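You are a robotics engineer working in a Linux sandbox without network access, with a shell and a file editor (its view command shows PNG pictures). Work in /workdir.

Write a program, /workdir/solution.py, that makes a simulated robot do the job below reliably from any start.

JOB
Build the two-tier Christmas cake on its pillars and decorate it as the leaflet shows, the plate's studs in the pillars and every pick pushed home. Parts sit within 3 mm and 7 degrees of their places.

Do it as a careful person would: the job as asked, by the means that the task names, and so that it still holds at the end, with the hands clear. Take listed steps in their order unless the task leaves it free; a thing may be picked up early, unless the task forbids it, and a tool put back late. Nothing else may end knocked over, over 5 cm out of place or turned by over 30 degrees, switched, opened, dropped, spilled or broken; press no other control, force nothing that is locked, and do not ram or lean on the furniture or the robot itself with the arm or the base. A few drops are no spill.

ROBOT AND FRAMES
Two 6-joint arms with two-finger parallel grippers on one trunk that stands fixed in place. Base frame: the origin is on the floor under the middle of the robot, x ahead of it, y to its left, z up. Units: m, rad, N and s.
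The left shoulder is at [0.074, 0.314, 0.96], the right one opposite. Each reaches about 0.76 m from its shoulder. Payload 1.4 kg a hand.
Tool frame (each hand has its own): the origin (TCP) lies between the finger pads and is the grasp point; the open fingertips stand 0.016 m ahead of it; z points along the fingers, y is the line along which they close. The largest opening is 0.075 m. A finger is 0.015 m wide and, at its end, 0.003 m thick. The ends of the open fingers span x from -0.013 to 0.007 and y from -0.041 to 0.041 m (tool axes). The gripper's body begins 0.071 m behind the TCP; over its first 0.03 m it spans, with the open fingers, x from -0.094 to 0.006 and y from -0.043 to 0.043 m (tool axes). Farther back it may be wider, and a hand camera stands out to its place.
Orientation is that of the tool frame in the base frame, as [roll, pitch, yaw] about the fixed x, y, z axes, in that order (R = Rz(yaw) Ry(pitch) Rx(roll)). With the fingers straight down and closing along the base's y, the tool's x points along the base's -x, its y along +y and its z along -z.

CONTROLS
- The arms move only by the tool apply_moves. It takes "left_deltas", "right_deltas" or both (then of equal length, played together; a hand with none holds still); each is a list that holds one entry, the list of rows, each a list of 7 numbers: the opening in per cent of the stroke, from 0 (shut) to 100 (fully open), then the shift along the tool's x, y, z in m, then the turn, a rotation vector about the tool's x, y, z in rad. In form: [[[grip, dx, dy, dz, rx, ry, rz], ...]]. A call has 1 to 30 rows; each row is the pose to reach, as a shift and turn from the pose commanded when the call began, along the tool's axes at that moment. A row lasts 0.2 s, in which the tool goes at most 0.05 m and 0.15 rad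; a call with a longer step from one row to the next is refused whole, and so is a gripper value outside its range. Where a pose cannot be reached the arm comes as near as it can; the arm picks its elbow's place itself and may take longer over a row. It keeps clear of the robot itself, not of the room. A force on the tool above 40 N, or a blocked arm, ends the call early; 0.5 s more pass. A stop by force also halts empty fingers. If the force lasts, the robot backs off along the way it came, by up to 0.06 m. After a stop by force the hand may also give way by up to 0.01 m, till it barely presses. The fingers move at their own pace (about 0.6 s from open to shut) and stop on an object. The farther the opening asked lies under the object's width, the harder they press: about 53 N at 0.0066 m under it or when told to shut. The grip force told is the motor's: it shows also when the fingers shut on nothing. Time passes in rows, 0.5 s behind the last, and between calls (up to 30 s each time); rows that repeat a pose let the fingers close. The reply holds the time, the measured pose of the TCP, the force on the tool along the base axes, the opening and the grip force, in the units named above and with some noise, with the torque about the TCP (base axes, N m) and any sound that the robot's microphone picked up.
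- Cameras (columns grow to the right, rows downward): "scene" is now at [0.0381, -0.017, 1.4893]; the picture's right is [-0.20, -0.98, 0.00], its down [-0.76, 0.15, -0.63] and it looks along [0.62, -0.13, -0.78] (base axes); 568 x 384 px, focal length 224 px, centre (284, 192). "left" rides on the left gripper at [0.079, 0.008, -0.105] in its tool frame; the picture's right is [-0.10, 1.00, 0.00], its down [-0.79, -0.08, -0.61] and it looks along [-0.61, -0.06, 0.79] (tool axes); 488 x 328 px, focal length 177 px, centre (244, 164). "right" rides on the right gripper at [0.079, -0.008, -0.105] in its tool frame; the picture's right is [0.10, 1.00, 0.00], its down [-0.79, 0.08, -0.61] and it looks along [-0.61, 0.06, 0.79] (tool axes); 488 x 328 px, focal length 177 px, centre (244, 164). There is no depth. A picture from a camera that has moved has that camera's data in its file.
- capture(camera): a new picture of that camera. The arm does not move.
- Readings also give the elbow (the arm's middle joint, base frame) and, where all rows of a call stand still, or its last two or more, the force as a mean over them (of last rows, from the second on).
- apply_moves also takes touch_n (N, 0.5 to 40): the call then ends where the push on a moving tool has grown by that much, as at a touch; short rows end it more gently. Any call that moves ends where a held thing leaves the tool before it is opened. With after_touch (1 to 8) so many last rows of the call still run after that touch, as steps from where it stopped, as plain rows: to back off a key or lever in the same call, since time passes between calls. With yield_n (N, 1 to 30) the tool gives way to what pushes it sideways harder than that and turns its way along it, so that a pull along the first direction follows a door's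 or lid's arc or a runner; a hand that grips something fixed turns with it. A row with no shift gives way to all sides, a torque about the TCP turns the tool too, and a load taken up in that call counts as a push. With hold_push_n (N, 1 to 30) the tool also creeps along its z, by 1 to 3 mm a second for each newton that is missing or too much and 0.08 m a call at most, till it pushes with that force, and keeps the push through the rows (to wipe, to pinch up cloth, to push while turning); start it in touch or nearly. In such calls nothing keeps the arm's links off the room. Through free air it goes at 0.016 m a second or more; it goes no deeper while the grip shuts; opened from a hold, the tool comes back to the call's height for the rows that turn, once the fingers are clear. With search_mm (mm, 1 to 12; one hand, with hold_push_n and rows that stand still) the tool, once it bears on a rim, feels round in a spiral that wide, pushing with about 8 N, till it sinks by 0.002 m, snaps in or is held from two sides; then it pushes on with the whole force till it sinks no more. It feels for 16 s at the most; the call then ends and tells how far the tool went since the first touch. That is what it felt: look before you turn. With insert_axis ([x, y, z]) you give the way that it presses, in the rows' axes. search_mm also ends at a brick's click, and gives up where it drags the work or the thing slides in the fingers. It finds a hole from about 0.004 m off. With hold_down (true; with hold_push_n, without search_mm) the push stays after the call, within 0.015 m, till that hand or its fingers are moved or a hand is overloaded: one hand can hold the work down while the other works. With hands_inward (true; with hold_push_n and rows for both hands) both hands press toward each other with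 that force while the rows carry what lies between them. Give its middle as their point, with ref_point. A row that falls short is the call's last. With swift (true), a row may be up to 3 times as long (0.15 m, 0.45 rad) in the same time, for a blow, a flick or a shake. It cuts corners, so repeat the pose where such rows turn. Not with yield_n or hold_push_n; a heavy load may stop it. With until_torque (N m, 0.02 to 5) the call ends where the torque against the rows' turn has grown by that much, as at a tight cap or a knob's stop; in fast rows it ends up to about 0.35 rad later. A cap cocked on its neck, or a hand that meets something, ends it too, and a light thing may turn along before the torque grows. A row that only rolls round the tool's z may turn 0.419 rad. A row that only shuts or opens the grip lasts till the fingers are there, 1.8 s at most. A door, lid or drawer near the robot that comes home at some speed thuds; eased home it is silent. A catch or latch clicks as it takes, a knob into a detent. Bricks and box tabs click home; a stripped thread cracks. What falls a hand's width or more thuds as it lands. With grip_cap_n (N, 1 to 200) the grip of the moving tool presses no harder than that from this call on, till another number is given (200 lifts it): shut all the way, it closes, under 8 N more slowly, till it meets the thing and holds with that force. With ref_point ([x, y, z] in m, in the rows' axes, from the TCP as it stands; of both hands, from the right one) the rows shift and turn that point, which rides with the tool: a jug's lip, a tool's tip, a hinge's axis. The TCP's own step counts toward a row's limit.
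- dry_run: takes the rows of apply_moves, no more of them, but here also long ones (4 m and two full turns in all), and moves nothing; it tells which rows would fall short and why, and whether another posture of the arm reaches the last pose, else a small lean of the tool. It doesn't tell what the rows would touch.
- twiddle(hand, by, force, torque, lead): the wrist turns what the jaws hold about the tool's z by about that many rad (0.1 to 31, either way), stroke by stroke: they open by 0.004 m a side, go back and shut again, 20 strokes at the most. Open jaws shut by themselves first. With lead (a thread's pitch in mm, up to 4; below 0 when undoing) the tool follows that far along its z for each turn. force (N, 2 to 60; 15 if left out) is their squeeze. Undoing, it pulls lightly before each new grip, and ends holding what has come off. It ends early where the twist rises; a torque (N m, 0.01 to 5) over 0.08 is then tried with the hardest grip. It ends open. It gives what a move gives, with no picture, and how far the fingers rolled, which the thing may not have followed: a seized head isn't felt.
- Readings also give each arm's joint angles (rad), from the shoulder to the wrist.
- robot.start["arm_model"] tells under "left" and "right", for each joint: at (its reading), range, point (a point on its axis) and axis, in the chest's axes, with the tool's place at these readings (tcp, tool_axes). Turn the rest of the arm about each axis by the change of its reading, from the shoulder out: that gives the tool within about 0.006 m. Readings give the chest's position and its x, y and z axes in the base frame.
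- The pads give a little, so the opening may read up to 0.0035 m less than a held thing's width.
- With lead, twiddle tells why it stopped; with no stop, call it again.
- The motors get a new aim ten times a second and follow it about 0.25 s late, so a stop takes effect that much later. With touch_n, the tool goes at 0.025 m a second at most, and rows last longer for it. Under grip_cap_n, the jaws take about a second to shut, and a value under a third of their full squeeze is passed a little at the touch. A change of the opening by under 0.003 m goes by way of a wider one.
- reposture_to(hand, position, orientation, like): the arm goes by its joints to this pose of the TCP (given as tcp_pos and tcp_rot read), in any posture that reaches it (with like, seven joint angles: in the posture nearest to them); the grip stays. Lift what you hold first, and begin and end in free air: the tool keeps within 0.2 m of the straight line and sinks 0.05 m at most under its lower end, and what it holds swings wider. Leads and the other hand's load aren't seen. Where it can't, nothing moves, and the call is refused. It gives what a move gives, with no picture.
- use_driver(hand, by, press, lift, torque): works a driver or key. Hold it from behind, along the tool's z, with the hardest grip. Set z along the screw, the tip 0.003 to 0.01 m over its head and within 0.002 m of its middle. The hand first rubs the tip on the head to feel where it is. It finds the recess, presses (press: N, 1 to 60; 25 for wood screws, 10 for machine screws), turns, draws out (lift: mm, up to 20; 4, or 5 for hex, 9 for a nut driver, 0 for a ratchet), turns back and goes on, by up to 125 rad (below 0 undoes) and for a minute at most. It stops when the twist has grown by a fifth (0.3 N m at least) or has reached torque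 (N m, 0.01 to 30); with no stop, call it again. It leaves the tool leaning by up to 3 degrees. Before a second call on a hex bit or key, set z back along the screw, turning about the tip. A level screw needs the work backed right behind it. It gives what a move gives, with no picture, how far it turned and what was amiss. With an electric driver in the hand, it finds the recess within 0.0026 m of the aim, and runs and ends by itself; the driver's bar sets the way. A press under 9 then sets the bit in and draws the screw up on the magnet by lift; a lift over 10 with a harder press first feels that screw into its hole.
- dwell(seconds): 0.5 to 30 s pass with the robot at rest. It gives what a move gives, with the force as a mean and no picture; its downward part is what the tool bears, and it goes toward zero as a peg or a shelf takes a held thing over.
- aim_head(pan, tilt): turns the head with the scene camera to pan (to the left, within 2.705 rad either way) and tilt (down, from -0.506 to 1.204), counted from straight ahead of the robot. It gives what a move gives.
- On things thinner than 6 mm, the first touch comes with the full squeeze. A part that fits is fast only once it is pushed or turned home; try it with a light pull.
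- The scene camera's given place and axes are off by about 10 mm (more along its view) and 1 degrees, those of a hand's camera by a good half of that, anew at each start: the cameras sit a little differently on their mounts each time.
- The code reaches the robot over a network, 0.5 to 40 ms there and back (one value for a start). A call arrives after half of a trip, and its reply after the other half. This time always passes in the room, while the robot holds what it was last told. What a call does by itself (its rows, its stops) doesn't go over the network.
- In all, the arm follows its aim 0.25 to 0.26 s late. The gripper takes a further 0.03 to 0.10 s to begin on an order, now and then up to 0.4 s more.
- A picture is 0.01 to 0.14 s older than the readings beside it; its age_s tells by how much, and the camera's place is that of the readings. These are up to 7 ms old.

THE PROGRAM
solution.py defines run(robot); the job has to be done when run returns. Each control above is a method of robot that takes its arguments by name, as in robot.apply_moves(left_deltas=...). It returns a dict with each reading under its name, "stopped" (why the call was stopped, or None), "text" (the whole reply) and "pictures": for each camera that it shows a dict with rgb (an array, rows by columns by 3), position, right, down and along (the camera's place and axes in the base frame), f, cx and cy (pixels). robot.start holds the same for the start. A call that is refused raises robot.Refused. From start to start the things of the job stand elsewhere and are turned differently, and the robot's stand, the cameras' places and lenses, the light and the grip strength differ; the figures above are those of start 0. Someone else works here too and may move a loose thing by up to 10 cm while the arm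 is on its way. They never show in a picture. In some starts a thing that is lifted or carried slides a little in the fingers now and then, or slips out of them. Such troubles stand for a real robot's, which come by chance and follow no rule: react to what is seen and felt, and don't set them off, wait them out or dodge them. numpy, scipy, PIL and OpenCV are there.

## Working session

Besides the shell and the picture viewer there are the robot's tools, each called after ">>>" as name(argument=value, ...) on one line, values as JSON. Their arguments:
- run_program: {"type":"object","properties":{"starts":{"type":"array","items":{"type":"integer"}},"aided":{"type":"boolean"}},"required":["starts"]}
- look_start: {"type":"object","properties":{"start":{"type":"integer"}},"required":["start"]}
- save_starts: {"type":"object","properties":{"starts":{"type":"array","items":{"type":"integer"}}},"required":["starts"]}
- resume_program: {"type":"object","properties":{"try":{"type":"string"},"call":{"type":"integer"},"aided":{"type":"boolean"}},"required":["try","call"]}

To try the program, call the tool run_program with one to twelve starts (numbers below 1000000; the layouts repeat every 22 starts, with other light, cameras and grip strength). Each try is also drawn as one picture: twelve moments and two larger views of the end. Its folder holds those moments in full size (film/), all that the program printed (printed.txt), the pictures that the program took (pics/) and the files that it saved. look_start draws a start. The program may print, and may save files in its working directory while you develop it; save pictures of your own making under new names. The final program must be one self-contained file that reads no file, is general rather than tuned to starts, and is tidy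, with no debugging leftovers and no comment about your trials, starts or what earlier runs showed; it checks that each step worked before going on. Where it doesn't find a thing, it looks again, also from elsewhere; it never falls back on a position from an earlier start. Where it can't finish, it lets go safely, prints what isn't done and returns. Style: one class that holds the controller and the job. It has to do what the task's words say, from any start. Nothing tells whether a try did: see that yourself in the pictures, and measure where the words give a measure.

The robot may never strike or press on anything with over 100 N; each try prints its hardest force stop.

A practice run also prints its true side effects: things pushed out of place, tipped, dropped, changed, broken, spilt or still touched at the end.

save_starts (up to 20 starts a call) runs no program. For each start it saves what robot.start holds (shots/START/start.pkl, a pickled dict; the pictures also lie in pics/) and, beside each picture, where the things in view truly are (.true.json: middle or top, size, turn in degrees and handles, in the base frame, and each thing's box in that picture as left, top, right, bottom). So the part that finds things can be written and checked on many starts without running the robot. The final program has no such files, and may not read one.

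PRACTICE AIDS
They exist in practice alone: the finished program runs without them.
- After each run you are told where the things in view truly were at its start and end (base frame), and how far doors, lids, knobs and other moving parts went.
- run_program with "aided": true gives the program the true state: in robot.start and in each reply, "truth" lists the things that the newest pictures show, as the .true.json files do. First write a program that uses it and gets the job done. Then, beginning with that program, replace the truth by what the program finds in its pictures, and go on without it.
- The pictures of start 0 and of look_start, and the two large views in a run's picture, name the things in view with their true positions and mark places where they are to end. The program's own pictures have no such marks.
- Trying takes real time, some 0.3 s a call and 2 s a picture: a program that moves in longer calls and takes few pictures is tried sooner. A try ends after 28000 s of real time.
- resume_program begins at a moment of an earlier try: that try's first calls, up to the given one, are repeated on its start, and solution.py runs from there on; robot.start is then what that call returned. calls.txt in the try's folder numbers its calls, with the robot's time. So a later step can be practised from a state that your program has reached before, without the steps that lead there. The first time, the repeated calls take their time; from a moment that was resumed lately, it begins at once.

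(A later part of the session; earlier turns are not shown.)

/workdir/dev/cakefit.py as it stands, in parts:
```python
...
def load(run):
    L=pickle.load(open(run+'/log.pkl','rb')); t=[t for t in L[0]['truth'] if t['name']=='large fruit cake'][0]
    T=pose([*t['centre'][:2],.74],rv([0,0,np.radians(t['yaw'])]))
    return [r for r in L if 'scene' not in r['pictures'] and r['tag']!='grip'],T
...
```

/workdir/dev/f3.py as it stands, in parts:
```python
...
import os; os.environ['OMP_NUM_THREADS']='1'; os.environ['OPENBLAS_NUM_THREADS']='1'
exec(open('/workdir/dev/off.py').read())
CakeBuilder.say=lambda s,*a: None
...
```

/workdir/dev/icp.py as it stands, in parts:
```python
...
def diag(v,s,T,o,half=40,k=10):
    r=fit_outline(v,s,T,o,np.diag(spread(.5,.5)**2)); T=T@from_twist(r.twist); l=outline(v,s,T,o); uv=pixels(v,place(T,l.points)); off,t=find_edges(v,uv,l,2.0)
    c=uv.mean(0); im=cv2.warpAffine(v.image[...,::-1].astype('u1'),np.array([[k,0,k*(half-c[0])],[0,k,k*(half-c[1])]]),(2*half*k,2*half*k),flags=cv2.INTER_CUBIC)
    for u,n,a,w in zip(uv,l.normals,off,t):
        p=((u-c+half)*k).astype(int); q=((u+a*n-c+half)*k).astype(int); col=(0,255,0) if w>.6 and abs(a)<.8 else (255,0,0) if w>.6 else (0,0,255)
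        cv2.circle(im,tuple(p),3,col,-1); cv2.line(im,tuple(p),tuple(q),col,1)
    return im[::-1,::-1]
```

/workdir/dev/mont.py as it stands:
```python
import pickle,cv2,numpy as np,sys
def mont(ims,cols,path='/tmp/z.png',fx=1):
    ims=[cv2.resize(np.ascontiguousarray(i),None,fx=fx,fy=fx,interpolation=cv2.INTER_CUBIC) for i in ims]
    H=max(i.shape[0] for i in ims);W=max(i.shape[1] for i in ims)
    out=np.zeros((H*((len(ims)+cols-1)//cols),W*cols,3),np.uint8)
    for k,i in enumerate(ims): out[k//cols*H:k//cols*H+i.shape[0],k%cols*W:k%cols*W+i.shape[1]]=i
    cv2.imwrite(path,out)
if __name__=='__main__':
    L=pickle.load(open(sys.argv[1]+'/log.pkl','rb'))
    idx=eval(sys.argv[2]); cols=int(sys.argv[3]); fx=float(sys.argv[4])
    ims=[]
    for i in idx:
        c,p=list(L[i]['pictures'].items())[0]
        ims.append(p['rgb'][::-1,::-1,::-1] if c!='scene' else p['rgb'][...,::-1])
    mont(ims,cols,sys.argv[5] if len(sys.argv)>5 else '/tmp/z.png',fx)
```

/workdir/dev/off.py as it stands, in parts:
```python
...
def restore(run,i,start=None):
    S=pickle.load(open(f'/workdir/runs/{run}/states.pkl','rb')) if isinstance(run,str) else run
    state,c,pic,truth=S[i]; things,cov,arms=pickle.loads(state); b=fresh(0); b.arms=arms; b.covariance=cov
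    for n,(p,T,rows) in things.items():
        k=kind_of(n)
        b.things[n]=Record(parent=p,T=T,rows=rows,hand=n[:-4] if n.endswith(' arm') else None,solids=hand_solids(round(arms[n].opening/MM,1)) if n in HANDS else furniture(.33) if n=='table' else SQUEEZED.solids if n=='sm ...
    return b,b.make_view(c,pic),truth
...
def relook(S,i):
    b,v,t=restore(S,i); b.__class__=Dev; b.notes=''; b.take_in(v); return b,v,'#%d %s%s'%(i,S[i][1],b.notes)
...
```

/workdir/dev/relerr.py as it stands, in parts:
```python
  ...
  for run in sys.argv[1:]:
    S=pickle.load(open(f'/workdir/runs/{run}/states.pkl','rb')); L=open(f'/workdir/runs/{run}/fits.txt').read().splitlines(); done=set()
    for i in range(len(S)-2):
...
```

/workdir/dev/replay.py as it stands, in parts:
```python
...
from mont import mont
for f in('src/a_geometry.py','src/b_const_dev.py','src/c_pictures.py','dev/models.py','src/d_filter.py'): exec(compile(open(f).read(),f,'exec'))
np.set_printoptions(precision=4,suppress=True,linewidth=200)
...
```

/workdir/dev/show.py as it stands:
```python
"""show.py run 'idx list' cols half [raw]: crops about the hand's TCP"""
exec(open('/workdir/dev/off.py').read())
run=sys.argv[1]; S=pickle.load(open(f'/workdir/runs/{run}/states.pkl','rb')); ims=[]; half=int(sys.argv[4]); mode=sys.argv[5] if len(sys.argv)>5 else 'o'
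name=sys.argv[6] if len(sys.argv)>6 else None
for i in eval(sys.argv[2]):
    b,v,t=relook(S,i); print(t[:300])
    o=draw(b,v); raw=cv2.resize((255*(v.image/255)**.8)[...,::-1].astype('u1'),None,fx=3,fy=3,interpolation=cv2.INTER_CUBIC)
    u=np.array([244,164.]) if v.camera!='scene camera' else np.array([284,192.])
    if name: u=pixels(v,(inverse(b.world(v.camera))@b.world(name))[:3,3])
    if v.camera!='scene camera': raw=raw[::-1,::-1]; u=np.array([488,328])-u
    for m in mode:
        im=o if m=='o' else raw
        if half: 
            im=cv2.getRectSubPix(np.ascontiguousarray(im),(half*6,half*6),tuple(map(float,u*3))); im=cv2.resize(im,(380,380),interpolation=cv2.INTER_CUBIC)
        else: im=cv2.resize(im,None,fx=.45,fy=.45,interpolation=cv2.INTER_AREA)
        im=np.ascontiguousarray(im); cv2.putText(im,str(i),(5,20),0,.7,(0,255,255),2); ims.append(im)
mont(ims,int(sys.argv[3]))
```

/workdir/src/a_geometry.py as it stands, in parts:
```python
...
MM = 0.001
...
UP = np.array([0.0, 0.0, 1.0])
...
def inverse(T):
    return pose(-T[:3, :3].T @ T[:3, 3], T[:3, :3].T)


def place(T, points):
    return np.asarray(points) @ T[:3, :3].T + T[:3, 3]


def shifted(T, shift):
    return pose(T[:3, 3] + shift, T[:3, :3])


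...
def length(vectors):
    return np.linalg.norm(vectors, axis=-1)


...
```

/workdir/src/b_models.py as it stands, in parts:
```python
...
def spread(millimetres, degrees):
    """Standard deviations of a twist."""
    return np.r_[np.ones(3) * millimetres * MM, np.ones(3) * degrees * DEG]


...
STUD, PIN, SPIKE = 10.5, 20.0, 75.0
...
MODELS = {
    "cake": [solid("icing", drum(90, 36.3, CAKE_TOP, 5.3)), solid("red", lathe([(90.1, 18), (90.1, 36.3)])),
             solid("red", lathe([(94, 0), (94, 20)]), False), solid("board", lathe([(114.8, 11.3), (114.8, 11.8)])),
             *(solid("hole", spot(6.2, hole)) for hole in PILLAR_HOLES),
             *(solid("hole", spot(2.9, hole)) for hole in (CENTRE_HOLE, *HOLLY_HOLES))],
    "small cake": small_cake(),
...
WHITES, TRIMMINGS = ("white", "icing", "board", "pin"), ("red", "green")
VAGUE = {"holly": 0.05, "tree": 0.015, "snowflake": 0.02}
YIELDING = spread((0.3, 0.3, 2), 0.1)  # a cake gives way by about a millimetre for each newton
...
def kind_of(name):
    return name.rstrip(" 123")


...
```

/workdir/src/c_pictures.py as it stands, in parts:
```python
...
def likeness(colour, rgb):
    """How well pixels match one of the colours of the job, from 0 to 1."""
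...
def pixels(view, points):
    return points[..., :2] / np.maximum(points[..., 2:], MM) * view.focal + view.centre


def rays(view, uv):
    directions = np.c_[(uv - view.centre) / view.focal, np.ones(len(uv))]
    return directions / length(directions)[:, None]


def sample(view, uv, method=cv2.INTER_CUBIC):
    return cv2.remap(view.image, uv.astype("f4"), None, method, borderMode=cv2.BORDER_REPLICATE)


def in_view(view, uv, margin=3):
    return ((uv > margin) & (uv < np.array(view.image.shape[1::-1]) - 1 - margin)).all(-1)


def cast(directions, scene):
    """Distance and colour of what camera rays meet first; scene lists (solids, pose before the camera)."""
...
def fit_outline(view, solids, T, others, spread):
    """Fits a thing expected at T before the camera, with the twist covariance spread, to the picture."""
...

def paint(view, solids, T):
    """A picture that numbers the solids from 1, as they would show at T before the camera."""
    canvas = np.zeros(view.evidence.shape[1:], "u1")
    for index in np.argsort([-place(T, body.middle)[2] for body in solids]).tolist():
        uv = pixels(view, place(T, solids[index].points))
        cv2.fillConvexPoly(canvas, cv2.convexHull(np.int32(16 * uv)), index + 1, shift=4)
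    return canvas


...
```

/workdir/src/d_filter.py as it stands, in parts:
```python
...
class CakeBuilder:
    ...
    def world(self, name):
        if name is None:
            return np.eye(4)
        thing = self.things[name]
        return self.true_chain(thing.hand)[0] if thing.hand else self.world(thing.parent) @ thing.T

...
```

View /tmp/z.png

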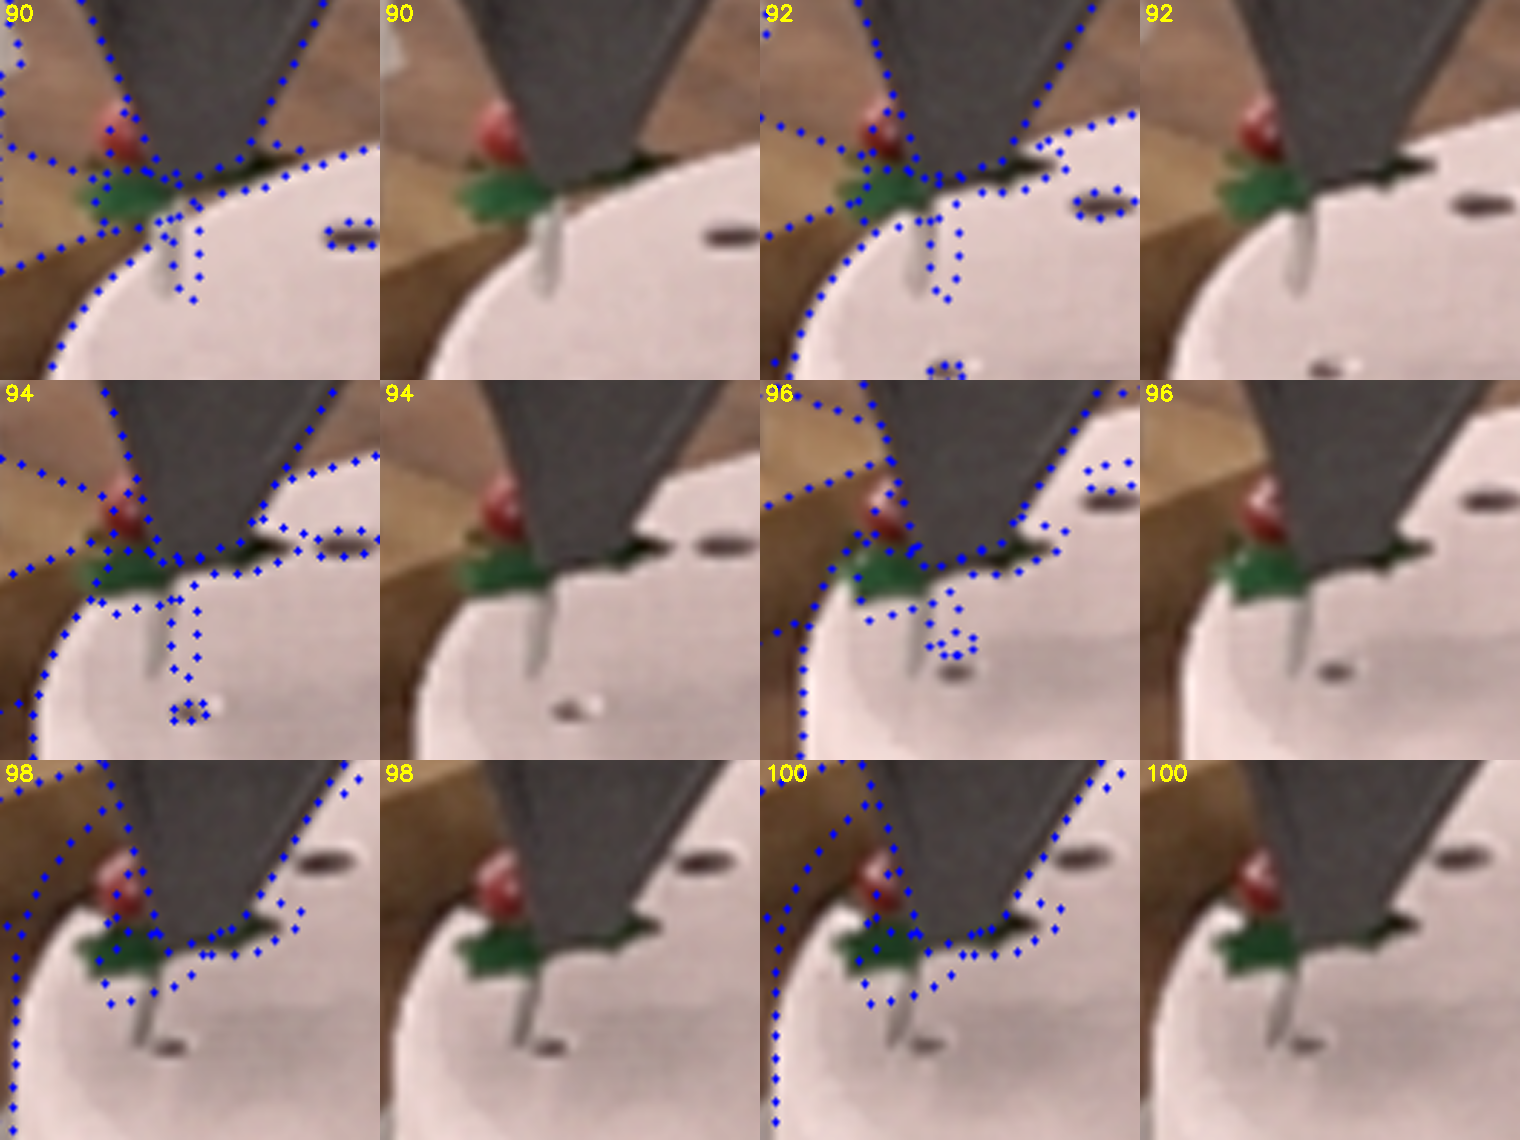

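```bash
cd /workdir; sed -n '/checkpoint small/,/TROUBLE the small cake is not seen/p' runs/067_start116/log.txt | cut -c1-250 | sed 's/  */ /g' | cut -c1-215
```

```text
#175 c588 checkpoint small
#175 c593 lift cost 12.2
#175 c593 == plan [435.0 -180.0 740.0 -9.0 59.0] 786.9
#177 c599 lag 37.0 [1.5 -0.6 2.3] [2.3, -1.1, 3.6]
#177 c600 lag 22.0 [3.3 0.2 2.5] [4.0, 0.6, 0.1]
#177 c601 lag 10.0 [6.3 0.2 1.6] [1.4, -0.3, -1.7]
#177 c602 lag 10.0 [6.0 -0.3 3.0] [3.0, -1.2, -1.0]
#178 c606 == dragged [435.0 -180.0 740.0] true [0.425, -0.182, 0.77] tilt 0 yaw -66.0 | est 0.4304 -0.1794 0.7701 lean 0.0 yaw -0
#178 c606 lift cost -45.1
#178 c606 == plan [430.4 -179.4 740.0 -9.0 59.0] 831.6
#178 c606 carry cost 114.9 0.0
#178 c606 == high [430.4 -179.4 790.0 -9.0 75.0] [430.4 -99.4 956.1 -9.0 75.0] [621.6 -46.3 956.1 0.0 75.0]
#180 c614 carry [429.3 -179.7 740.1] 20.0 0.0 span 119.7 (array([0.7, -0.7, -2.7]), [-1.9, 1.3, 0.8]) (array([1.2, -1.0, 0.8]), [-0.1, -0.6, 0.4])
#182 c617 carry [429.3 -179.7 740.1] 12.0 0.0 span 101.7 (array([0.5, -0.1, -1.1]), [-1.8, 1.8, 1.3]) (array([2.2, -2.5, -0.1]), [0.3, 0.4, -1.4])
#182 c618 carry [429.3 -179.7 740.1] 0.0 6.5 span 73.3 (array([1.2, 4.5, -5.3]), [-0.6, 7.3, 3.5]) (array([0.1, -1.9, -2.3]), [-2.7, -6.4, 2.4])
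#182 c619 carry [430.4 -179.4 790.0] 0.0 6.5 span 74.1 (array([1.5, 4.4, -3.0]), [3.0, 3.7, -2.9]) (array([-0.1, -1.3, -0.2]), [-1.8, -4.4, -2.0])
#184 c621 held [-178.3 -138.3 -114.3] [-2.4 -12.3 -9.4] [22.3 -0.8 -39.3 -1.1 -12.4 -1.4] span 77.8 true [0.433, -0.185, 0.812] tilt 13 yaw -67.0 | est 0.4372 -0.1821 0.8134 lean 12.5 yaw -9 870.7
#184 c622 carry [430.4 -99.4 962.4] 0.0 6.5 span 71.3 (array([3.0, 3.5, -0.8]), [0.4, 5.0, -3.5]) (array([1.5, -5.0, -2.5]), [-0.6, -4.4, -3.4])
#186 c624 held [-180.3 -58.9 57.5] [-5.4 -11.2 -10.8] [22.3 -1.1 -41.3 -0.9 -11.7 -3.0] span 74.7 true [0.432, -0.104, 0.985] tilt 12 yaw -66.0 | est 0.4361 -0.1007 0.9852 lean 12.4 yaw -10 876.6
#186 c625 carry [621.6 -46.3 964.4] 0.0 6.5 span 67.4 (array([1.2, 7.4, -6.8]), [-3.8, 7.2, -3.0]) (array([3.3, -5.5, -0.4]), [-5.1, -5.4, -3.5])
#188 c627 held [12.1 -0.8 57.9] [6.2 -10.1 -5.0] [21.9 -2.1 -43.4 -0.2 -10.3 -3.7] span 72.9 true [0.624, -0.051, 0.986] tilt 12 yaw -58.0 | est 0.6282 -0.0488 0.9858 lean 11.9 yaw -6 882.6
#188 c628 steer 20.4 [-4.0 0.8 -0.0] [6.2 -10.1 -5.0] span 72.7 [-5.0, 6.5, -2.3] [1.9, -5.3, -1.4]
#188 c629 steer 18.8 [-4.0 2.3 0.4] [3.7 -9.0 -5.5] span 72.6 [-0.6, 5.0, -0.8] [-5.1, -5.0, -2.6]
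#188 c630 steer 17.2 [-4.0 2.4 -1.0] [3.5 -8.2 -5.4] span 72.2 [-4.3, 6.0, -2.2] [-5.8, -5.4, -3.1]
#188 c631 steer 15.5 [-4.0 0.7 -0.6] [3.8 -7.3 -4.7] span 72.7 [0.1, 4.7, -1.2] [-3.1, -4.4, -2.3]
#188 c632 steer 13.9 [-4.0 1.9 -1.1] [2.0 -6.1 -5.1] span 72.2 [-4.0, 6.3, -2.1] [2.3, -5.5, -1.9]
#188 c633 steer 12.3 [-3.2 -0.0 0.2] [3.6 -4.7 -5.4] span 71.8 [0.7, 6.4, -1.0] [-5.1, -5.5, -2.7]
#188 c634 steer 10.6 [-2.1 0.6 -0.9] [2.1 -4.3 -4.1] span 71.9 [-1.4, 5.9, -2.4] [1.9, -5.9, -1.6]
#188 c635 steer 9.0 [0.3 0.3 0.5] [2.7 -3.4 -4.8] span 71.6 [-5.1, 6.1, -2.5] [-5.4, -5.3, -3.1]
#190 c637 held [4.7 0.6 47.2] [2.5 -7.4 -4.1] [24.9 -2.0 -43.4 -0.3 -14.2 -3.2] span 73.6 true [0.618, -0.048, 0.975] tilt 8 yaw -58.0 | est 0.6224 -0.0456 0.9754 lean 7.8 yaw -4 892.5
#190 c638 steer 9.7 [-4.0 -0.6 -0.0] [2.5 -7.4 -4.1] span 72.5 [-3.4, 6.3, -1.3] [-2.0, -4.5, -2.4]
#190 c639 steer 8.5 [-4.0 0.7 -0.3] [1.4 -6.5 -3.9] span 72.8 [-4.6, 6.7, -2.8] [-5.8, -4.8, -2.8]
#190 c640 steer 7.3 [-1.9 2.0 -0.2] [-0.8 -5.7 -3.4] span 72.7 [1.6, 5.0, -2.1] [0.1, -6.0, -0.8]
#190 c641 steer 6.2 [-0.2 1.6 0.8] [-2.2 -4.7 -2.3] span 72.4 [-5.0, 6.5, -2.7] [-4.8, -5.6, -3.3]
#190 c642 steer 5.0 [-1.5 0.4 -0.7] [-1.2 -4.2 -3.8] span 71.9 [-5.3, 6.0, -3.2] [-5.1, -4.8, -3.2]
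#192 c644 held [4.8 1.5 41.2] [1.2 -8.8 -3.8] [29.3 -1.6 -42.8 0.3 -19.7 -3.1] span 73.2 true [0.618, -0.046, 0.969] tilt 9 yaw -58.0 | est 0.6217 -0.0439 0.9695 lean 8.9 yaw -4 898.9
#192 c645 steer 3.7 [-4.0 -1.5 -0.0] [1.2 -8.8 -3.8] span 71.5 [-5.9, 6.8, -3.1] [-6.0, -5.2, -3.6]
#192 c646 steer 4.4 [-2.9 0.6 -1.9] [-0.6 -7.6 -4.7] span 71.3 [-6.1, 6.2, -3.1] [-5.3, -5.4, -3.7]
#192 c647 steer 5.0 [-1.8 0.8 -0.9] [-0.6 -6.6 -5.2] span 71.7 [-5.4, 6.5, -3.0] [-4.6, -5.6, -3.0]
#194 c649 held [4.3 1.4 43.3] [0.6 -8.1 -3.3] [31.3 -1.6 -42.4 0.3 -22.1 -2.8] span 72.8 true [0.617, -0.046, 0.971] tilt 8 yaw -58.0 | est 0.6217 -0.0436 0.9717 lean 8.1 yaw -3 902.9
#194 c650 steer 5.8 [-4.0 -1.4 -0.0] [0.6 -8.1 -3.3] span 71.9 [-4.2, 6.5, -1.6] [-5.1, -5.1, -3.9]
#194 c651 steer 5.4 [-1.7 -2.6 1.2] [4.5 -6.7 -6.3] span 71.6 [1.7, 5.4, -1.7] [-4.4, -4.4, -2.8]
#194 c652 steer 5.0 [-1.4 2.1 -0.3] [-1.9 -5.9 -3.0] span 71.0 [-6.1, 6.8, -3.0] [-5.0, -5.5, -2.9]
#196 c654 held [3.0 0.9 42.5] [2.1 -9.0 -5.8] [34.6 -1.6 -41.5 0.4 -26.4 -2.3] span 72.7 true [0.616, -0.046, 0.97] tilt 9 yaw -61.0 | est 0.6200 -0.0447 0.9708 lean 9.2 yaw -6 907.1
#196 c655 steer 5.0 [-3.0 -0.8 -0.0] [2.1 -9.0 -5.8] span 72.1 [-5.5, 7.4, -3.3] [-4.2, -5.1, -2.9]
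#196 c656 steer 3.8 [-3.1 0.7 0.2] [1.2 -8.1 -6.6] span 71.0 [-4.7, 6.9, -3.4] [-2.0, -6.1, -2.2]
#196 c657 steer 2.5 [-1.4 0.1 -0.4] [1.5 -6.8 -7.3] span 71.5 [-4.5, 5.8, -3.3] [1.3, -7.5, -1.0]
c658 == REACH right hand out of reach, approached as far as the arm can: row 2 (row 2: the arm can't take that pose from this posture; short by 0.004 m and 0.0 rad)
c659 == reposture
#196 c659 steer 1.3 [2.1 -1.2 0.1] [4.0 -5.1 -9.0] span 69.3 [-5.1, 8.2, -3.5] [3.0, -7.5, -2.9]
#196 c660 steer 0.0 [4.0 1.0 -1.1] [0.2 -4.4 -12.7] span 68.4 [-4.4, 7.0, -2.7] [-2.2, -6.7, -1.8]
c661 == REACH right hand out of reach, approached as far as the arm can: row 2 (row 2: the arm can't take that pose from this posture; short by 0.003 m and 0.0 rad)
c662 == reposture
#196 c662 steer -1.2 [2.1 4.0 -3.4] [-4.1 -4.5 -14.0] span 68.8 [-3.7, 8.7, -1.1] [2.6, -8.1, -2.4]
#196 c663 steer -2.5 [4.0 3.1 -2.0] [-3.8 -2.6 -17.9] span 68.3 [-1.2, 6.0, -2.2] [-3.2, -6.5, -0.2]
c664 == REACH left hand out of reach, approached as far as the arm can: row 2 (row 2: the arm is stretched; short by 0.003 m and 0.0 rad)
c665 == reposture
#196 c665 steer -3.7 [4.0 4.0 -4.0] [-7.9 -3.3 -18.2] span 64.0 [0.2, 7.9, -1.8] [-2.5, -7.7, -0.3]
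c666 == REACH right hand out of reach, approached as far as the arm can: row 2 (row 2: the arm can't take that pose from this posture; short by 0.004 m and 0.0 rad)
c667 == reposture
#196 c667 steer -5.0 [4.0 1.1 -4.0] [-1.4 -1.2 -22.1] span 63.4 [3.1, 5.8, -0.1] [-1.3, -5.7, -0.3]
#200 c671 == TROUBLE in hands 66.3
#200 c672 carry [621.6 -46.3 971.5] 0.0 6.5 span 49.5 (array([6.3, 14.0, -8.7]), [5.1, -0.6, 0.3]) (array([8.4, -16.6, -14.7]), [2.0, -0.5, 0.3])
#200 c673 let go 65.7 [3.4, -0.8, -0.1] [0.8, 0.0, -0.6]
#200 c674 let go 81.1 [3.9, -1.2, -0.1] [0.6, 0.9, -0.1]
#200 c675 let go 96.0 [4.2, -1.1, 0.0] [-0.9, 0.1, 0.5]
#200 c676 carry [430.4 -99.4 966.5] 20.0 0.0 span 119.0 (array([0.6, 0.3, 1.3]), [3.6, -1.0, -0.3]) (array([1.2, -0.8, -0.6]), [2.3, -0.2, 0.2])
#200 c676 == TROUBLE the small cake is not seen where it should be 936.9
```

```bash
cd /workdir; for d in runs/067_start1{11,12,13,14,15,16,17,18,19,20,21}; do echo -n "${d: -3} "; grep " 6.5 span" $d/log.txt | head -1 | sed 's/.*span \([0-9.]*\) (array(\[\([^]]*\)\]).*(array(\[\([^]]*\)\]).*/span \1 L \2 R \3/' | tr -d '\n'; echo; grep " held " $d/log.txt | sed 's/.*held \[[^]]*\] \(\[[^]]*\]\) \(\[[^]]*\]\) span \([0-9.]*\).*/\1\2/' | awk 'NR==1||NR==3{printf "     %s",$0} {l=$0;n=NR} END{print "  last("n") " l}'; done
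```

```text
111 span 70.1 L 1.5, 6.0, -6.4 R 0.3, -3.5, -4.7
     [-0.3 0.3 -4.6][12.6 -0.2 -39.7 1.2 -0.3 -2.2]     [0.5 -2.6 -3.5][14.6 -2.1 -44.2 -0.6 -2.6 -4.2]  last(6) [-3.6 -1.5 -3.1][19.2 -1.4 -46.7 0.1 -7.9 -5.6]
112 span 72.5 L 0.3, 3.7, -4.6 R 1.4, -3.7, -1.5
     [-0.3 -3.7 -1.6][14.6 -1.7 -37.2 -1.6 -3.8 -2.8]     [-3.3 -0.2 -5.2][12.6 -3.3 -40.7 -2.7 -0.4 -6.4]  last(7) [1.2 -0.1 -6.4][15.8 -1.8 -43.3 -1.0 -4.0 -7.8]
113 span 71.0 L 0.0, 4.8, -6.4 R 1.6, -4.2, -1.2
     [-0.2 -1.7 -5.8][13.8 -0.9 -38.1 -1.7 -2.2 -2.7]     [4.0 -2.8 -5.2][14.9 -0.4 -40.6 -1.6 -3.3 -2.4]  last(8) [-0.3 -0.1 -2.4][18.8 -0.2 -46.5 -0.8 -7.3 -1.6]
114 span 70.7 L 2.2, 4.3, -7.0 R 1.1, -4.9, -1.2
     [-4.6 -4.2 -0.1][15.7 -0.9 -37.1 -1.1 -4.8 -0.1]     [3.8 -1.1 -2.2][13.4 -3.1 -38.8 -2.2 -1.6 -1.0]  last(6) [-0.8 -1.1 0.3][14.3 -3.1 -39.6 -2.6 -3.0 0.6]
115 span 70.9 L 2.3, 4.8, -6.7 R 1.5, -4.1, -2.3
     [-3.9 -3.2 -1.5][14.9 -0.9 -37.8 -0.3 -3.9 -2.5]     [2.5 -6.9 -4.5][17.7 -1.1 -42.3 -0.4 -7.1 -5.1]  last(6) [-1.4 0.7 -5.1][17.1 -0.3 -44.6 -0.6 -5.7 -6.2]
116 span 73.3 L 1.2, 4.5, -5.3 R 0.1, -1.9, -2.3
     [-2.4 -12.3 -9.4][22.3 -0.8 -39.3 -1.1 -12.4 -1.4]     [6.2 -10.1 -5.0][21.9 -2.1 -43.4 -0.2 -10.3 -3.7]  last(7) [2.1 -9.0 -5.8][34.6 -1.6 -41.5 0.4 -26.4 -2.3]
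117 span 71.8 L 1.6, 3.8, -4.2 R 0.3, -4.1, -2.8
     [-2.9 -4.8 -4.1][15.8 -0.7 -36.7 0.4 -5.1 -2.2]     [-4.8 -3.8 -2.8][14.9 -1.5 -39.0 -0.3 -3.5 -2.6]  last(7) [-0.2 -0.0 -1.5][15.5 -0.8 -40.4 -0.4 -4.3 -1.0]
118 span 71.7 L -0.5, 5.1, -7.2 R 0.5, -3.3, -1.9
     [-4.9 -0.7 -4.4][13.4 -0.4 -37.3 -2.3 -1.4 -0.2]     [-1.7 0.4 -3.5][12.8 -1.6 -39.0 -3.2 -0.2 -0.2]  last(6) [3.0 0.1 -1.1][12.9 -0.3 -39.7 -2.6 -0.3 2.8]
119 span 71.8 L 0.8, 4.5, -7.6 R -0.2, -3.6, -1.9
     [-6.8 -2.2 -6.4][14.3 -1.1 -36.9 0.2 -2.6 -3.0]     [5.9 -5.9 -5.0][17.4 0.9 -41.2 1.8 -6.1 -4.5]  last(6) [-0.6 -0.9 -2.8][20.0 1.5 -43.8 2.2 -8.6 -3.6]
120 span 72.2 L 2.1, 3.5, -4.4 R 2.2, -4.2, -0.8
     [-6.1 1.0 -1.2][11.9 -1.5 -36.5 -1.6 0.4 -1.0]     [-5.8 2.0 -2.7][10.7 -2.7 -37.8 -2.3 2.3 -1.5]  last(6) [3.9 -0.3 -2.3][10.9 -2.5 -38.1 -2.4 2.1 -0.4]
121 span 69.3 L 1.3, 5.2, -6.7 R 3.2, -5.4, -3.1
     [-2.0 -2.4 -5.2][14.7 -0.7 -38.6 -0.9 -3.3 -1.9]     [1.4 -4.2 -6.8][16.2 -1.3 -41.5 -0.3 -4.7 -3.6]  last(7) [0.5 1.0 -4.7][18.0 0.9 -46.1 0.3 -6.4 -3.6]
```

```bash
cd /workdir; python3 dev/show.py 067_start116 '[180,181,182,183,194,195]' 3 95 o 'small cake' | cut -c1-200
```

```text
#180 left left:122/0.50/0.5! ALL:204/0.87/2.9 smallcake:161/0.93/1.9 holly2:27/0.63/1.4! pillar2:40/0.39/1.2! holly2:27/0.63/1.4 pillar2:39/0.36/1.0!
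#181 right right:116/0.34/0.4! ALL:258/0.91/1.9 cake:72/0.82/1.0 smallcake:157/0.92/1.0 plate:11/0.82/0.9 pillar2:11/0.91/0.3 pillar3:17/0.98/0.7
#182 left left:123/0.51/0.6! ALL:30/0.77/1.9 smallcake:154/0.87/4.5 plate:13/0.80/1.0 pillar2:36/0.43/1.2! pillar2:36/0.43/1.2!
#183 right right:116/0.22/0.2! ALL:279/0.72/1.7 cake:148/0.81/2.0 block:19/0.00/0.0! smallcake:155/0.88/4.9 plate:38/0.86/1.6 holly3:9/0.86/0.4 pillar2:33/0.79/0.6 pillar3:18/0.89/0.9 block:17/0.00/0.
#194 left left:123/0.75/0.6 ALL:209/0.69/1.4 smallcake:163/0.92/2.7 plate:183/0.74/2.0 holly3:16/0.88/1.2 pillar3:23/0.72/0.7
#195 right right:116/0.66/0.3 ALL:241/0.84/2.2 block:12/1.00/0.4 smallcake:196/0.92/2.0 plate:181/0.81/2.0 snowflake:14/0.86/0.6 holly1:11/0.78/0.4 pillar3:20/0.97/0.1
```

View /tmp/z.png

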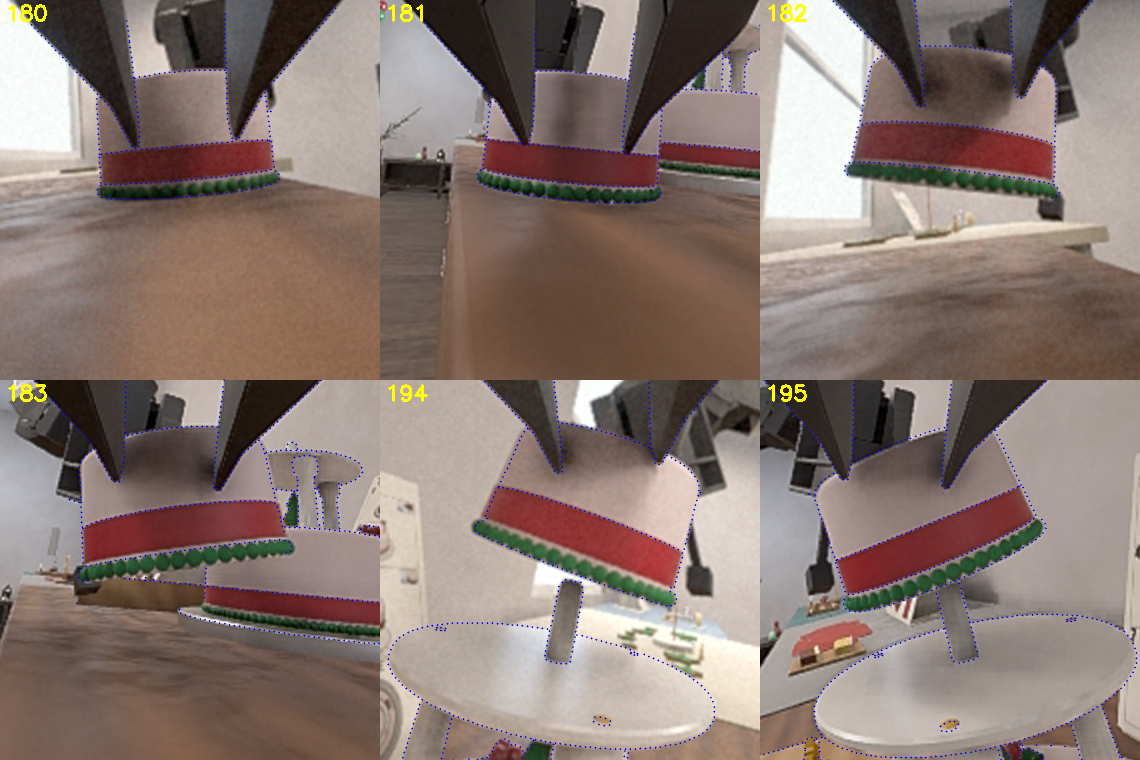

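```bash
cd /workdir; python3 dev/show.py 067_start110 '[129,130,131,132,135,136]' 4 26 or 'holly 1' | grep -o "^#[0-9]* [a-z]*\| holly1:[^ ]*\| cake:[^ ]*" | tr -d '\n'
```

```text
#129 right cake:295/0.60/2.8! holly1:57/0.87/0.7 cake:295/0.58/2.4#130 left cake:204/0.63/2.5! holly1:27/0.85/0.7 cake:203/0.63/2.0#131 right cake:305/0.61/3.1! holly1:55/0.85/0.6 cake:305/0.61/2.8#132 left cake:200/0.66/3.1! holly1:28/0.78/0.8 cake:199/0.65/2.7#135 right cake:314/0.50/3.8! holly1:57/0.89/0.9 cake:314/0.51/3.7#136 left cake:193/0.39/3.0! holly1:25/0.68/0.9! cake:193/0.35/2.5! holly1:25/0.68/0.9
```

View /tmp/z.png

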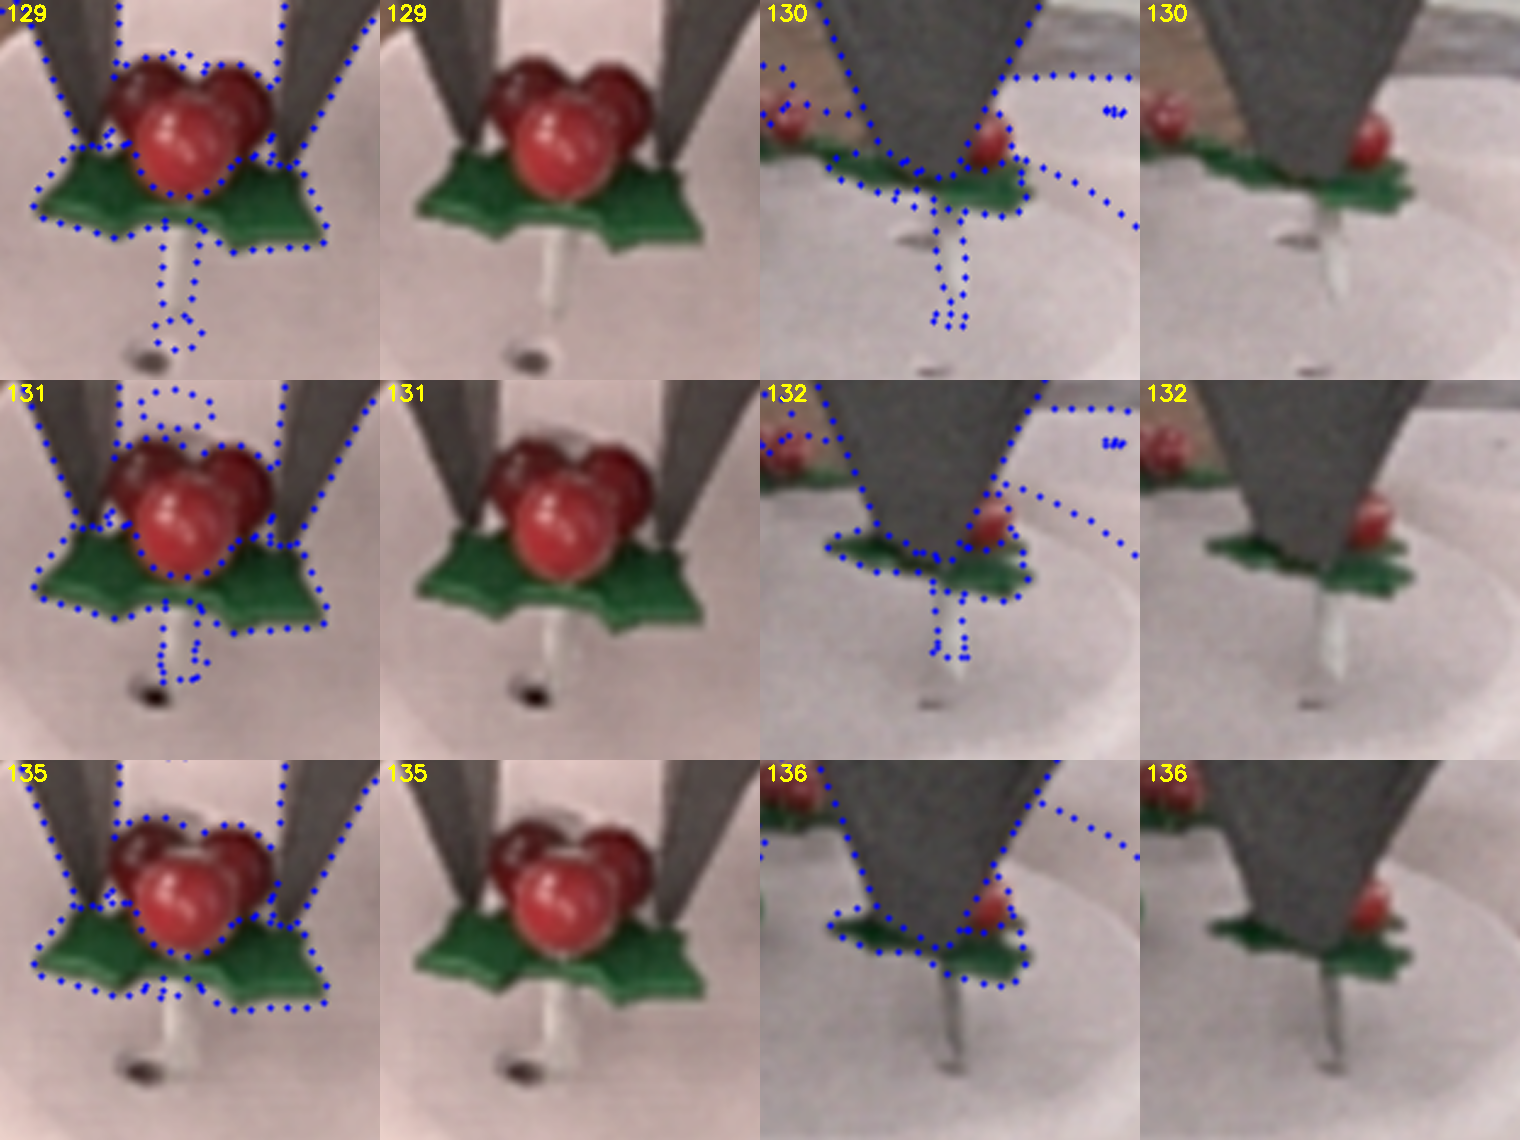

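```bash
cd /workdir; cat > /tmp/p1.py <<'E'
exec(open('/workdir/dev/off.py').read())
import re
# collect the (own, side) picture pairs of see_tip before entering
cases=[]
for d in sorted(glob.glob('/workdir/runs/067_start*')+glob.glob('/workdir/runs/052_start*')):
    run=d.split('/')[-1]; L=open(d+'/log.txt').read().splitlines(); F={int(l.split()[0][1:]):l for l in open(d+'/fits.txt')}
    name=None
    for l in L:
        m=re.match(r'#\d+ c\d+ == (holly \d|tree|snowflake|pillar \d|plate) (left|right) tilt',l)
        if m: name,hand=m.groups(); k=0
        m=re.match(r'#(\d+) c\d+ tip \[(.*?)\] .* true (\[.*?\]) tilt (\d+)',l)
        if m:
            i=int(m.group(1))-1; tip=np.array(m.group(2).split(),float)
            while i>0 and ' scene' in F[i]: i-=1
            s=re.findall(' '+name.replace(' ','')+r':(\d+)/([\d.]+)/([\d.]+)(!?)',F[i])
            cases.append(dict(run=run,i=i,name=name,hand=hand,k=k,tip=tip,tilt=int(m.group(4)),sup=float(s[0][1]) if s else None,n=int(s[0][0]) if s else 0,cam=F[i].split()[2])); k+=1
pickle.dump(cases,open('/tmp/tips.pkl','wb'))
for kind in ('tree','holly','pillar','plate','snowflake'):
    c=[x for x in cases if kind_of(x['name'])==kind and x['k']==2]
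    s=np.array([x['sup'] or 0 for x in c]); print(kind,len(c),'side support pct',np.percentile(s,[0,5,10,25,50]).round(2).tolist(),'n',np.percentile([x['n'] for x in c],[0,10,50]),'tilt',np.bincount([x['tilt'] for x in c]))
for x in cases:
    if x['k']==2 and ((x['sup'] or 0)<0.62 or x['tilt']>3): print(x['run'],x['i'],x['name'],x['cam'],x['n'],x['sup'],x['tilt'])
S=pickle.load(open('/workdir/runs/067_start110/states.pkl','rb'))
for i in (90,92):
    b,v,t=relook(S,i); name='holly 1'; C=inverse(b.world(v.camera)); T0=b.world(name)
    others=[(x.solids,C@b.world(o)) for o,x in b.things.items() if o!=name and x.solids]
    sight=(T0-b.world('left camera'))[:3,3]; sight/=length(sight)
    for dd in range(-8,9,2):
        T=shifted(T0,dd*MM*sight); r=fit_outline(v,MODELS['holly'],C@T,others,np.diag(spread(0.6,1.5)**2)); print('%d:%d/%.2f'%(dd,r.count,r.support),end=' ')
    print()
E
python3 /tmp/p1.py
```

```text
tree 23 side support pct [0.78, 0.83, 0.87, 0.95, 0.97] n [17.0 19.0 22.0] tilt [ 9 12  2]
holly 71 side support pct [0.26, 0.39, 0.42, 0.6, 0.7] n [9.0 15.0 20.0] tilt [ 4 43 16  5  2  1]
pillar 73 side support pct [0.26, 0.6, 0.66, 0.73, 0.78] n [30.0 61.8 75.0] tilt [42 29  0  1  1]
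plate 22 side support pct [0.67, 0.76, 0.79, 0.83, 0.84] n [104.0 108.6 124.5] tilt [21  1]
snowflake 20 side support pct [0.0, 0.0, 0.0, 0.32, 0.51] n [0.0 0.0 11.0] tilt [ 1 12  3  2  2]
052_start100 92 holly 2 right 18 0.61 1
052_start100 215 snowflake right 12 0.58 3
052_start101 45 holly 3 left 9 0.45 2
052_start101 101 holly 1 right 23 0.38 1
052_start103 42 holly 1 right 24 0.42 3
052_start103 98 holly 3 right 28 0.5 3
052_start103 223 snowflake right 9 0.33 1
052_start104 96 holly 3 right 26 0.38 4
052_start104 213 snowflake right 0 None 1
052_start11 132 pillar 2 right 74 0.26 4
052_start11 215 snowflake right 0 None 4
052_start11 228 snowflake right 0 None 2
052_start29 94 holly 3 right 22 0.5 4
052_start29 221 snowflake right 17 0.17 1
052_start40 126 pillar 1 right 75 0.56 0
052_start40 211 snowflake right 14 0.36 3
052_start47 230 snowflake right 8 0.5 1
052_start58 209 snowflake right 15 0.53 1
067_start110 40 holly 3 right 17 0.41 1
067_start110 94 holly 1 right 25 0.43 5
067_start110 201 pillar 1 right 31 0.51 1
067_start111 90 holly 1 right 20 0.59 0
067_start112 38 holly 3 left 19 0.57 3
067_start112 62 holly 2 right 17 0.41 2
067_start112 88 holly 1 right 16 0.32 1
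067_start112 215 snowflake right 11 0.45 4
067_start113 42 holly 3 left 14 0.4 1
067_start114 71 holly 1 right 23 0.53 1
067_start114 219 snowflake right 10 0.57 1
067_start116 62 holly 1 right 13 0.61 1
067_start117 39 holly 1 right 19 0.26 2
067_start117 125 pillar 2 right 79 0.49 3
067_start118 40 holly 3 left 15 0.6 1
067_start118 208 snowflake right 9 0.52 2
067_start120 90 holly 2 right 23 0.58 1
067_start120 211 snowflake right 13 0.31 1
067_start121 38 holly 3 left 19 0.58 1
067_start121 211 snowflake right 11 0.5 1
-8:18/0.03 -6:20/0.05 -4:20/0.50 -2:22/0.55 0:24/0.41 2:25/0.16 4:26/0.06 6:29/0.00 8:30/0.00 
-8:18/0.00 -6:19/0.11 -4:21/0.49 -2:22/0.40 0:24/0.40 2:26/0.23 4:26/0.02 6:29/0.02 8:30/0.00 
```

```bash
cd /workdir; python3 - <<'E'
p='src/c_pictures.py'; s=open(p).read()
s=s.replace('''def paint(view, solids, T):''','''def streaks(profiles, half):
    """How much each stretch of the profiles, half samples to either side, differs from any blend of what flanks it."""
    left, right = (gaussian_filter1d(np.roll(profiles, side * (half + 6), 1), 2, axis=1) for side in (1, -1))
    span = right - left
    total = 0
    for shift in range(-half, half + 1):
        inside = np.roll(profiles, shift, 1) - left
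        share = np.clip((inside * span).sum(-1) / ((span ** 2).sum(-1) + 1), 0, 1)
        total += length(inside - share[..., None] * span)
    return total / (2 * half + 1)


def fit_pin(view, T, others):
    """Finds the pin of a pick expected at T before the camera. Against icing it is just a faint streak, light or dark."""
    points = np.outer(np.linspace(4 - PIN, -2, 12) * MM, UP)
    seen = place(T, points)
    uv = pixels(view, seen)
    along, half = uv[-1] - uv[0], 2 * MM * view.focal / seen[0, 2]
    normal = along[::-1] * [1, -1] / length(along)
    free = np.all([cast(rays(view, uv + side), others)[0] > length(seen) for side in (along / 12, -along / 12)], axis=0)
    points, uv = points[free & in_view(view, uv, 15)], uv[free & in_view(view, uv, 15)]
    if len(uv) < 6 or length(uv[-1] - uv[0]) < 4:
        return None
    steps = np.arange(-64, 65) / 4
    profiles = gaussian_filter1d(sample(view, uv[:, None] + steps[:, None] * normal), 0.8, axis=0)
    marks = streaks(profiles @ PIN_CONTRAST, round(4 * half)) * likeness("white", profiles)
    marks /= marks + 12
    shares = (points[:, 2] - points[0, 2]) / np.ptp(points[:, 2])
    ends = np.array([(tip, tip + slant) for tip in np.linspace(-3, 3, 61) for slant in np.linspace(-1.2, 1.2, 25)]) * half
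    lines = ends @ [1 - shares, shares]
    ratings = marks[np.arange(len(uv)), np.rint(4 * lines).astype(int).clip(-64, 64) + 64].mean(1)
    weights = np.exp(40 * (ratings - ratings.max()) - 0.5 * (lines.mean(1) / 1.5 / half) ** 2 - 2 * (np.diff(ends)[:, 0] / half) ** 2)
    offsets = weights @ ends / weights.sum()
    scatter = np.cov(ends.T, aweights=weights, bias=True)
    return Record(offsets=offsets, scatter=scatter, rating=ratings.max(), floor=np.median(ratings), uv=uv[[0, -1]], normal=normal, half=half, count=len(uv))


def paint(view, solids, T):''')
open(p,'w').write(s)
p='src/b_models.py'; s=open(p).read()
s=s.replace('''VAGUE = {''','''PIN_CONTRAST = np.array([[0.5, 2], [0.5, -2], [0.3, 0]])  # lightness and pinkness
VAGUE = {''')
open(p,'w').write(s)
E
cat > /tmp/p2.py <<'E'
exec(open('/workdir/dev/off.py').read())
cases=[x for x in pickle.load(open('/tmp/tips.pkl','rb')) if kind_of(x['name']) in('holly','tree','snowflake') and x['k']<4]
S={}; out=[]
for x in cases:
    if x['run'] not in S: S={x['run']:pickle.load(open(f"/workdir/runs/{x['run']}/states.pkl",'rb'))}
    for j in (x['i']-1,x['i']):
        b,v,t=restore(S[x['run']],j+1); b.things[x['name']].solids
        b,v,t=relook(S[x['run']],j); name=x['name']; C=inverse(b.world(v.camera))
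        others=[([s for s in th.solids if s.colour!='pin'],C@b.world(o)) for o,th in b.things.items() if th.solids]
        T=C@b.world(name); u=pixels(v,place(T,(0,0,-.01)))
        l,tp=np.clip(u.astype(int)-40,0,[408,248])
        out.append(dict(x,j=j,own=j<x['i'],T=T,others=[([s for s in so if length(np.cross(place(X,s.middle),T[:3,3]))/length(T[:3,3])<s.radius+.03],X) for so,X in others],
                        view=Record(image=v.image[tp:tp+80,l:l+80].copy(),focal=v.focal,centre=v.centre-(l,tp))))
pickle.dump(out,open('/tmp/pins.pkl','wb')); print(len(out))
E
sed -i 's/        b,v,t=restore(S\[x\[.run.\]\],j+1).*//' /tmp/p2.py; time python3 /tmp/p2.py
```

```text
912
real	4m10.406s
user	6m57.982s
sys	0m3.439s
```

```bash
cd /workdir; cat > /tmp/p3.py <<'E'
exec(open('/workdir/dev/off.py').read())
P=pickle.load(open('/tmp/pins.pkl','rb')); R=[]
for x in P:
    x['r']=fit_pin(x['view'],x['T'],x['others'])
for own in (False,True):
  for kind in ('tree','holly','snowflake'):
    c=[x for x in P if kind_of(x['name'])==kind and x['own']==own and x['k']<3]; f=[x for x in c if x['r']]
    if not f: continue
    off=np.array([x['r'].offsets[0]/x['r'].half*2 for x in f]); rt=np.array([x['r'].rating for x in f]); fl=np.array([x['r'].floor for x in f]); sc=np.array([np.sqrt(x['r'].scatter[0,0])/x['r'].half*2 for x in f])
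    q=lambda a,p:' '.join('%.2f'%v for v in np.percentile(a,p))
    print('own ' if own else 'side',kind,len(c),len(f),'rating',q(rt,[0,5,50]),'floor',q(fl,[50,95]),'|off| mm',q(abs(off),[50,90,99,100]),'sd',q(sc,[50,90,100]))
sel=eval(sys.argv[1]); ims=[]
for x in sel[:40]:
    v,r=x['view'],x['r']; k=7; c=r.uv.mean(0); im=cv2.resize((255*(v.image/255)**.8)[...,::-1].astype('u1'),None,fx=k,fy=k,interpolation=cv2.INTER_CUBIC)
    for u,o in zip(r.uv,r.offsets):
        cv2.circle(im,tuple(((u+.5)*k).astype(int)),2,(255,0,0),-1); cv2.circle(im,tuple(((u+o*r.normal+.5)*k).astype(int)),2,(0,0,255),-1)
    im=np.ascontiguousarray(cv2.getRectSubPix(im,(150,190),tuple(map(float,(c+.5)*k)))[::-1,::-1])
    cv2.putText(im,'%s %d'%(x['run'][-3:],x['j']),(2,12),0,.45,(0,255,255),1); cv2.putText(im,'%.2f/%.2f s%.1f'%(r.rating,r.floor,np.sqrt(r.scatter[0,0])/r.half*2),(2,184),0,.45,(255,0,0),1); ims.append(im)
mont(ims,10)
E
python3 /tmp/p3.py "sorted([x for x in P if x['r'] and not x['own'] and x['k'] in (1,2)],key=lambda x:-abs(x['r'].offsets[0]))"
```

```text
side tree 69 48 rating 0.59 0.69 0.80 floor 0.39 0.49 |off| mm 0.31 0.70 1.05 1.05 sd 0.74 0.86 0.89
side holly 213 147 rating 0.52 0.59 0.79 floor 0.40 0.58 |off| mm 0.33 1.24 3.68 3.93 sd 0.69 0.89 3.42
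side snowflake 60 60 rating 0.37 0.59 0.76 floor 0.37 0.49 |off| mm 0.50 2.21 3.64 4.18 sd 0.72 0.85 2.65
own  tree 69 46 rating 0.48 0.52 0.64 floor 0.35 0.45 |off| mm 0.27 1.28 3.41 3.69 sd 0.70 1.37 1.73
own  holly 213 184 rating 0.39 0.48 0.65 floor 0.38 0.55 |off| mm 0.34 1.72 3.88 4.51 sd 0.75 1.56 3.04
own  snowflake 60 60 rating 0.39 0.41 0.58 floor 0.28 0.57 |off| mm 0.19 0.78 3.08 3.96 sd 0.64 1.33 2.56
```

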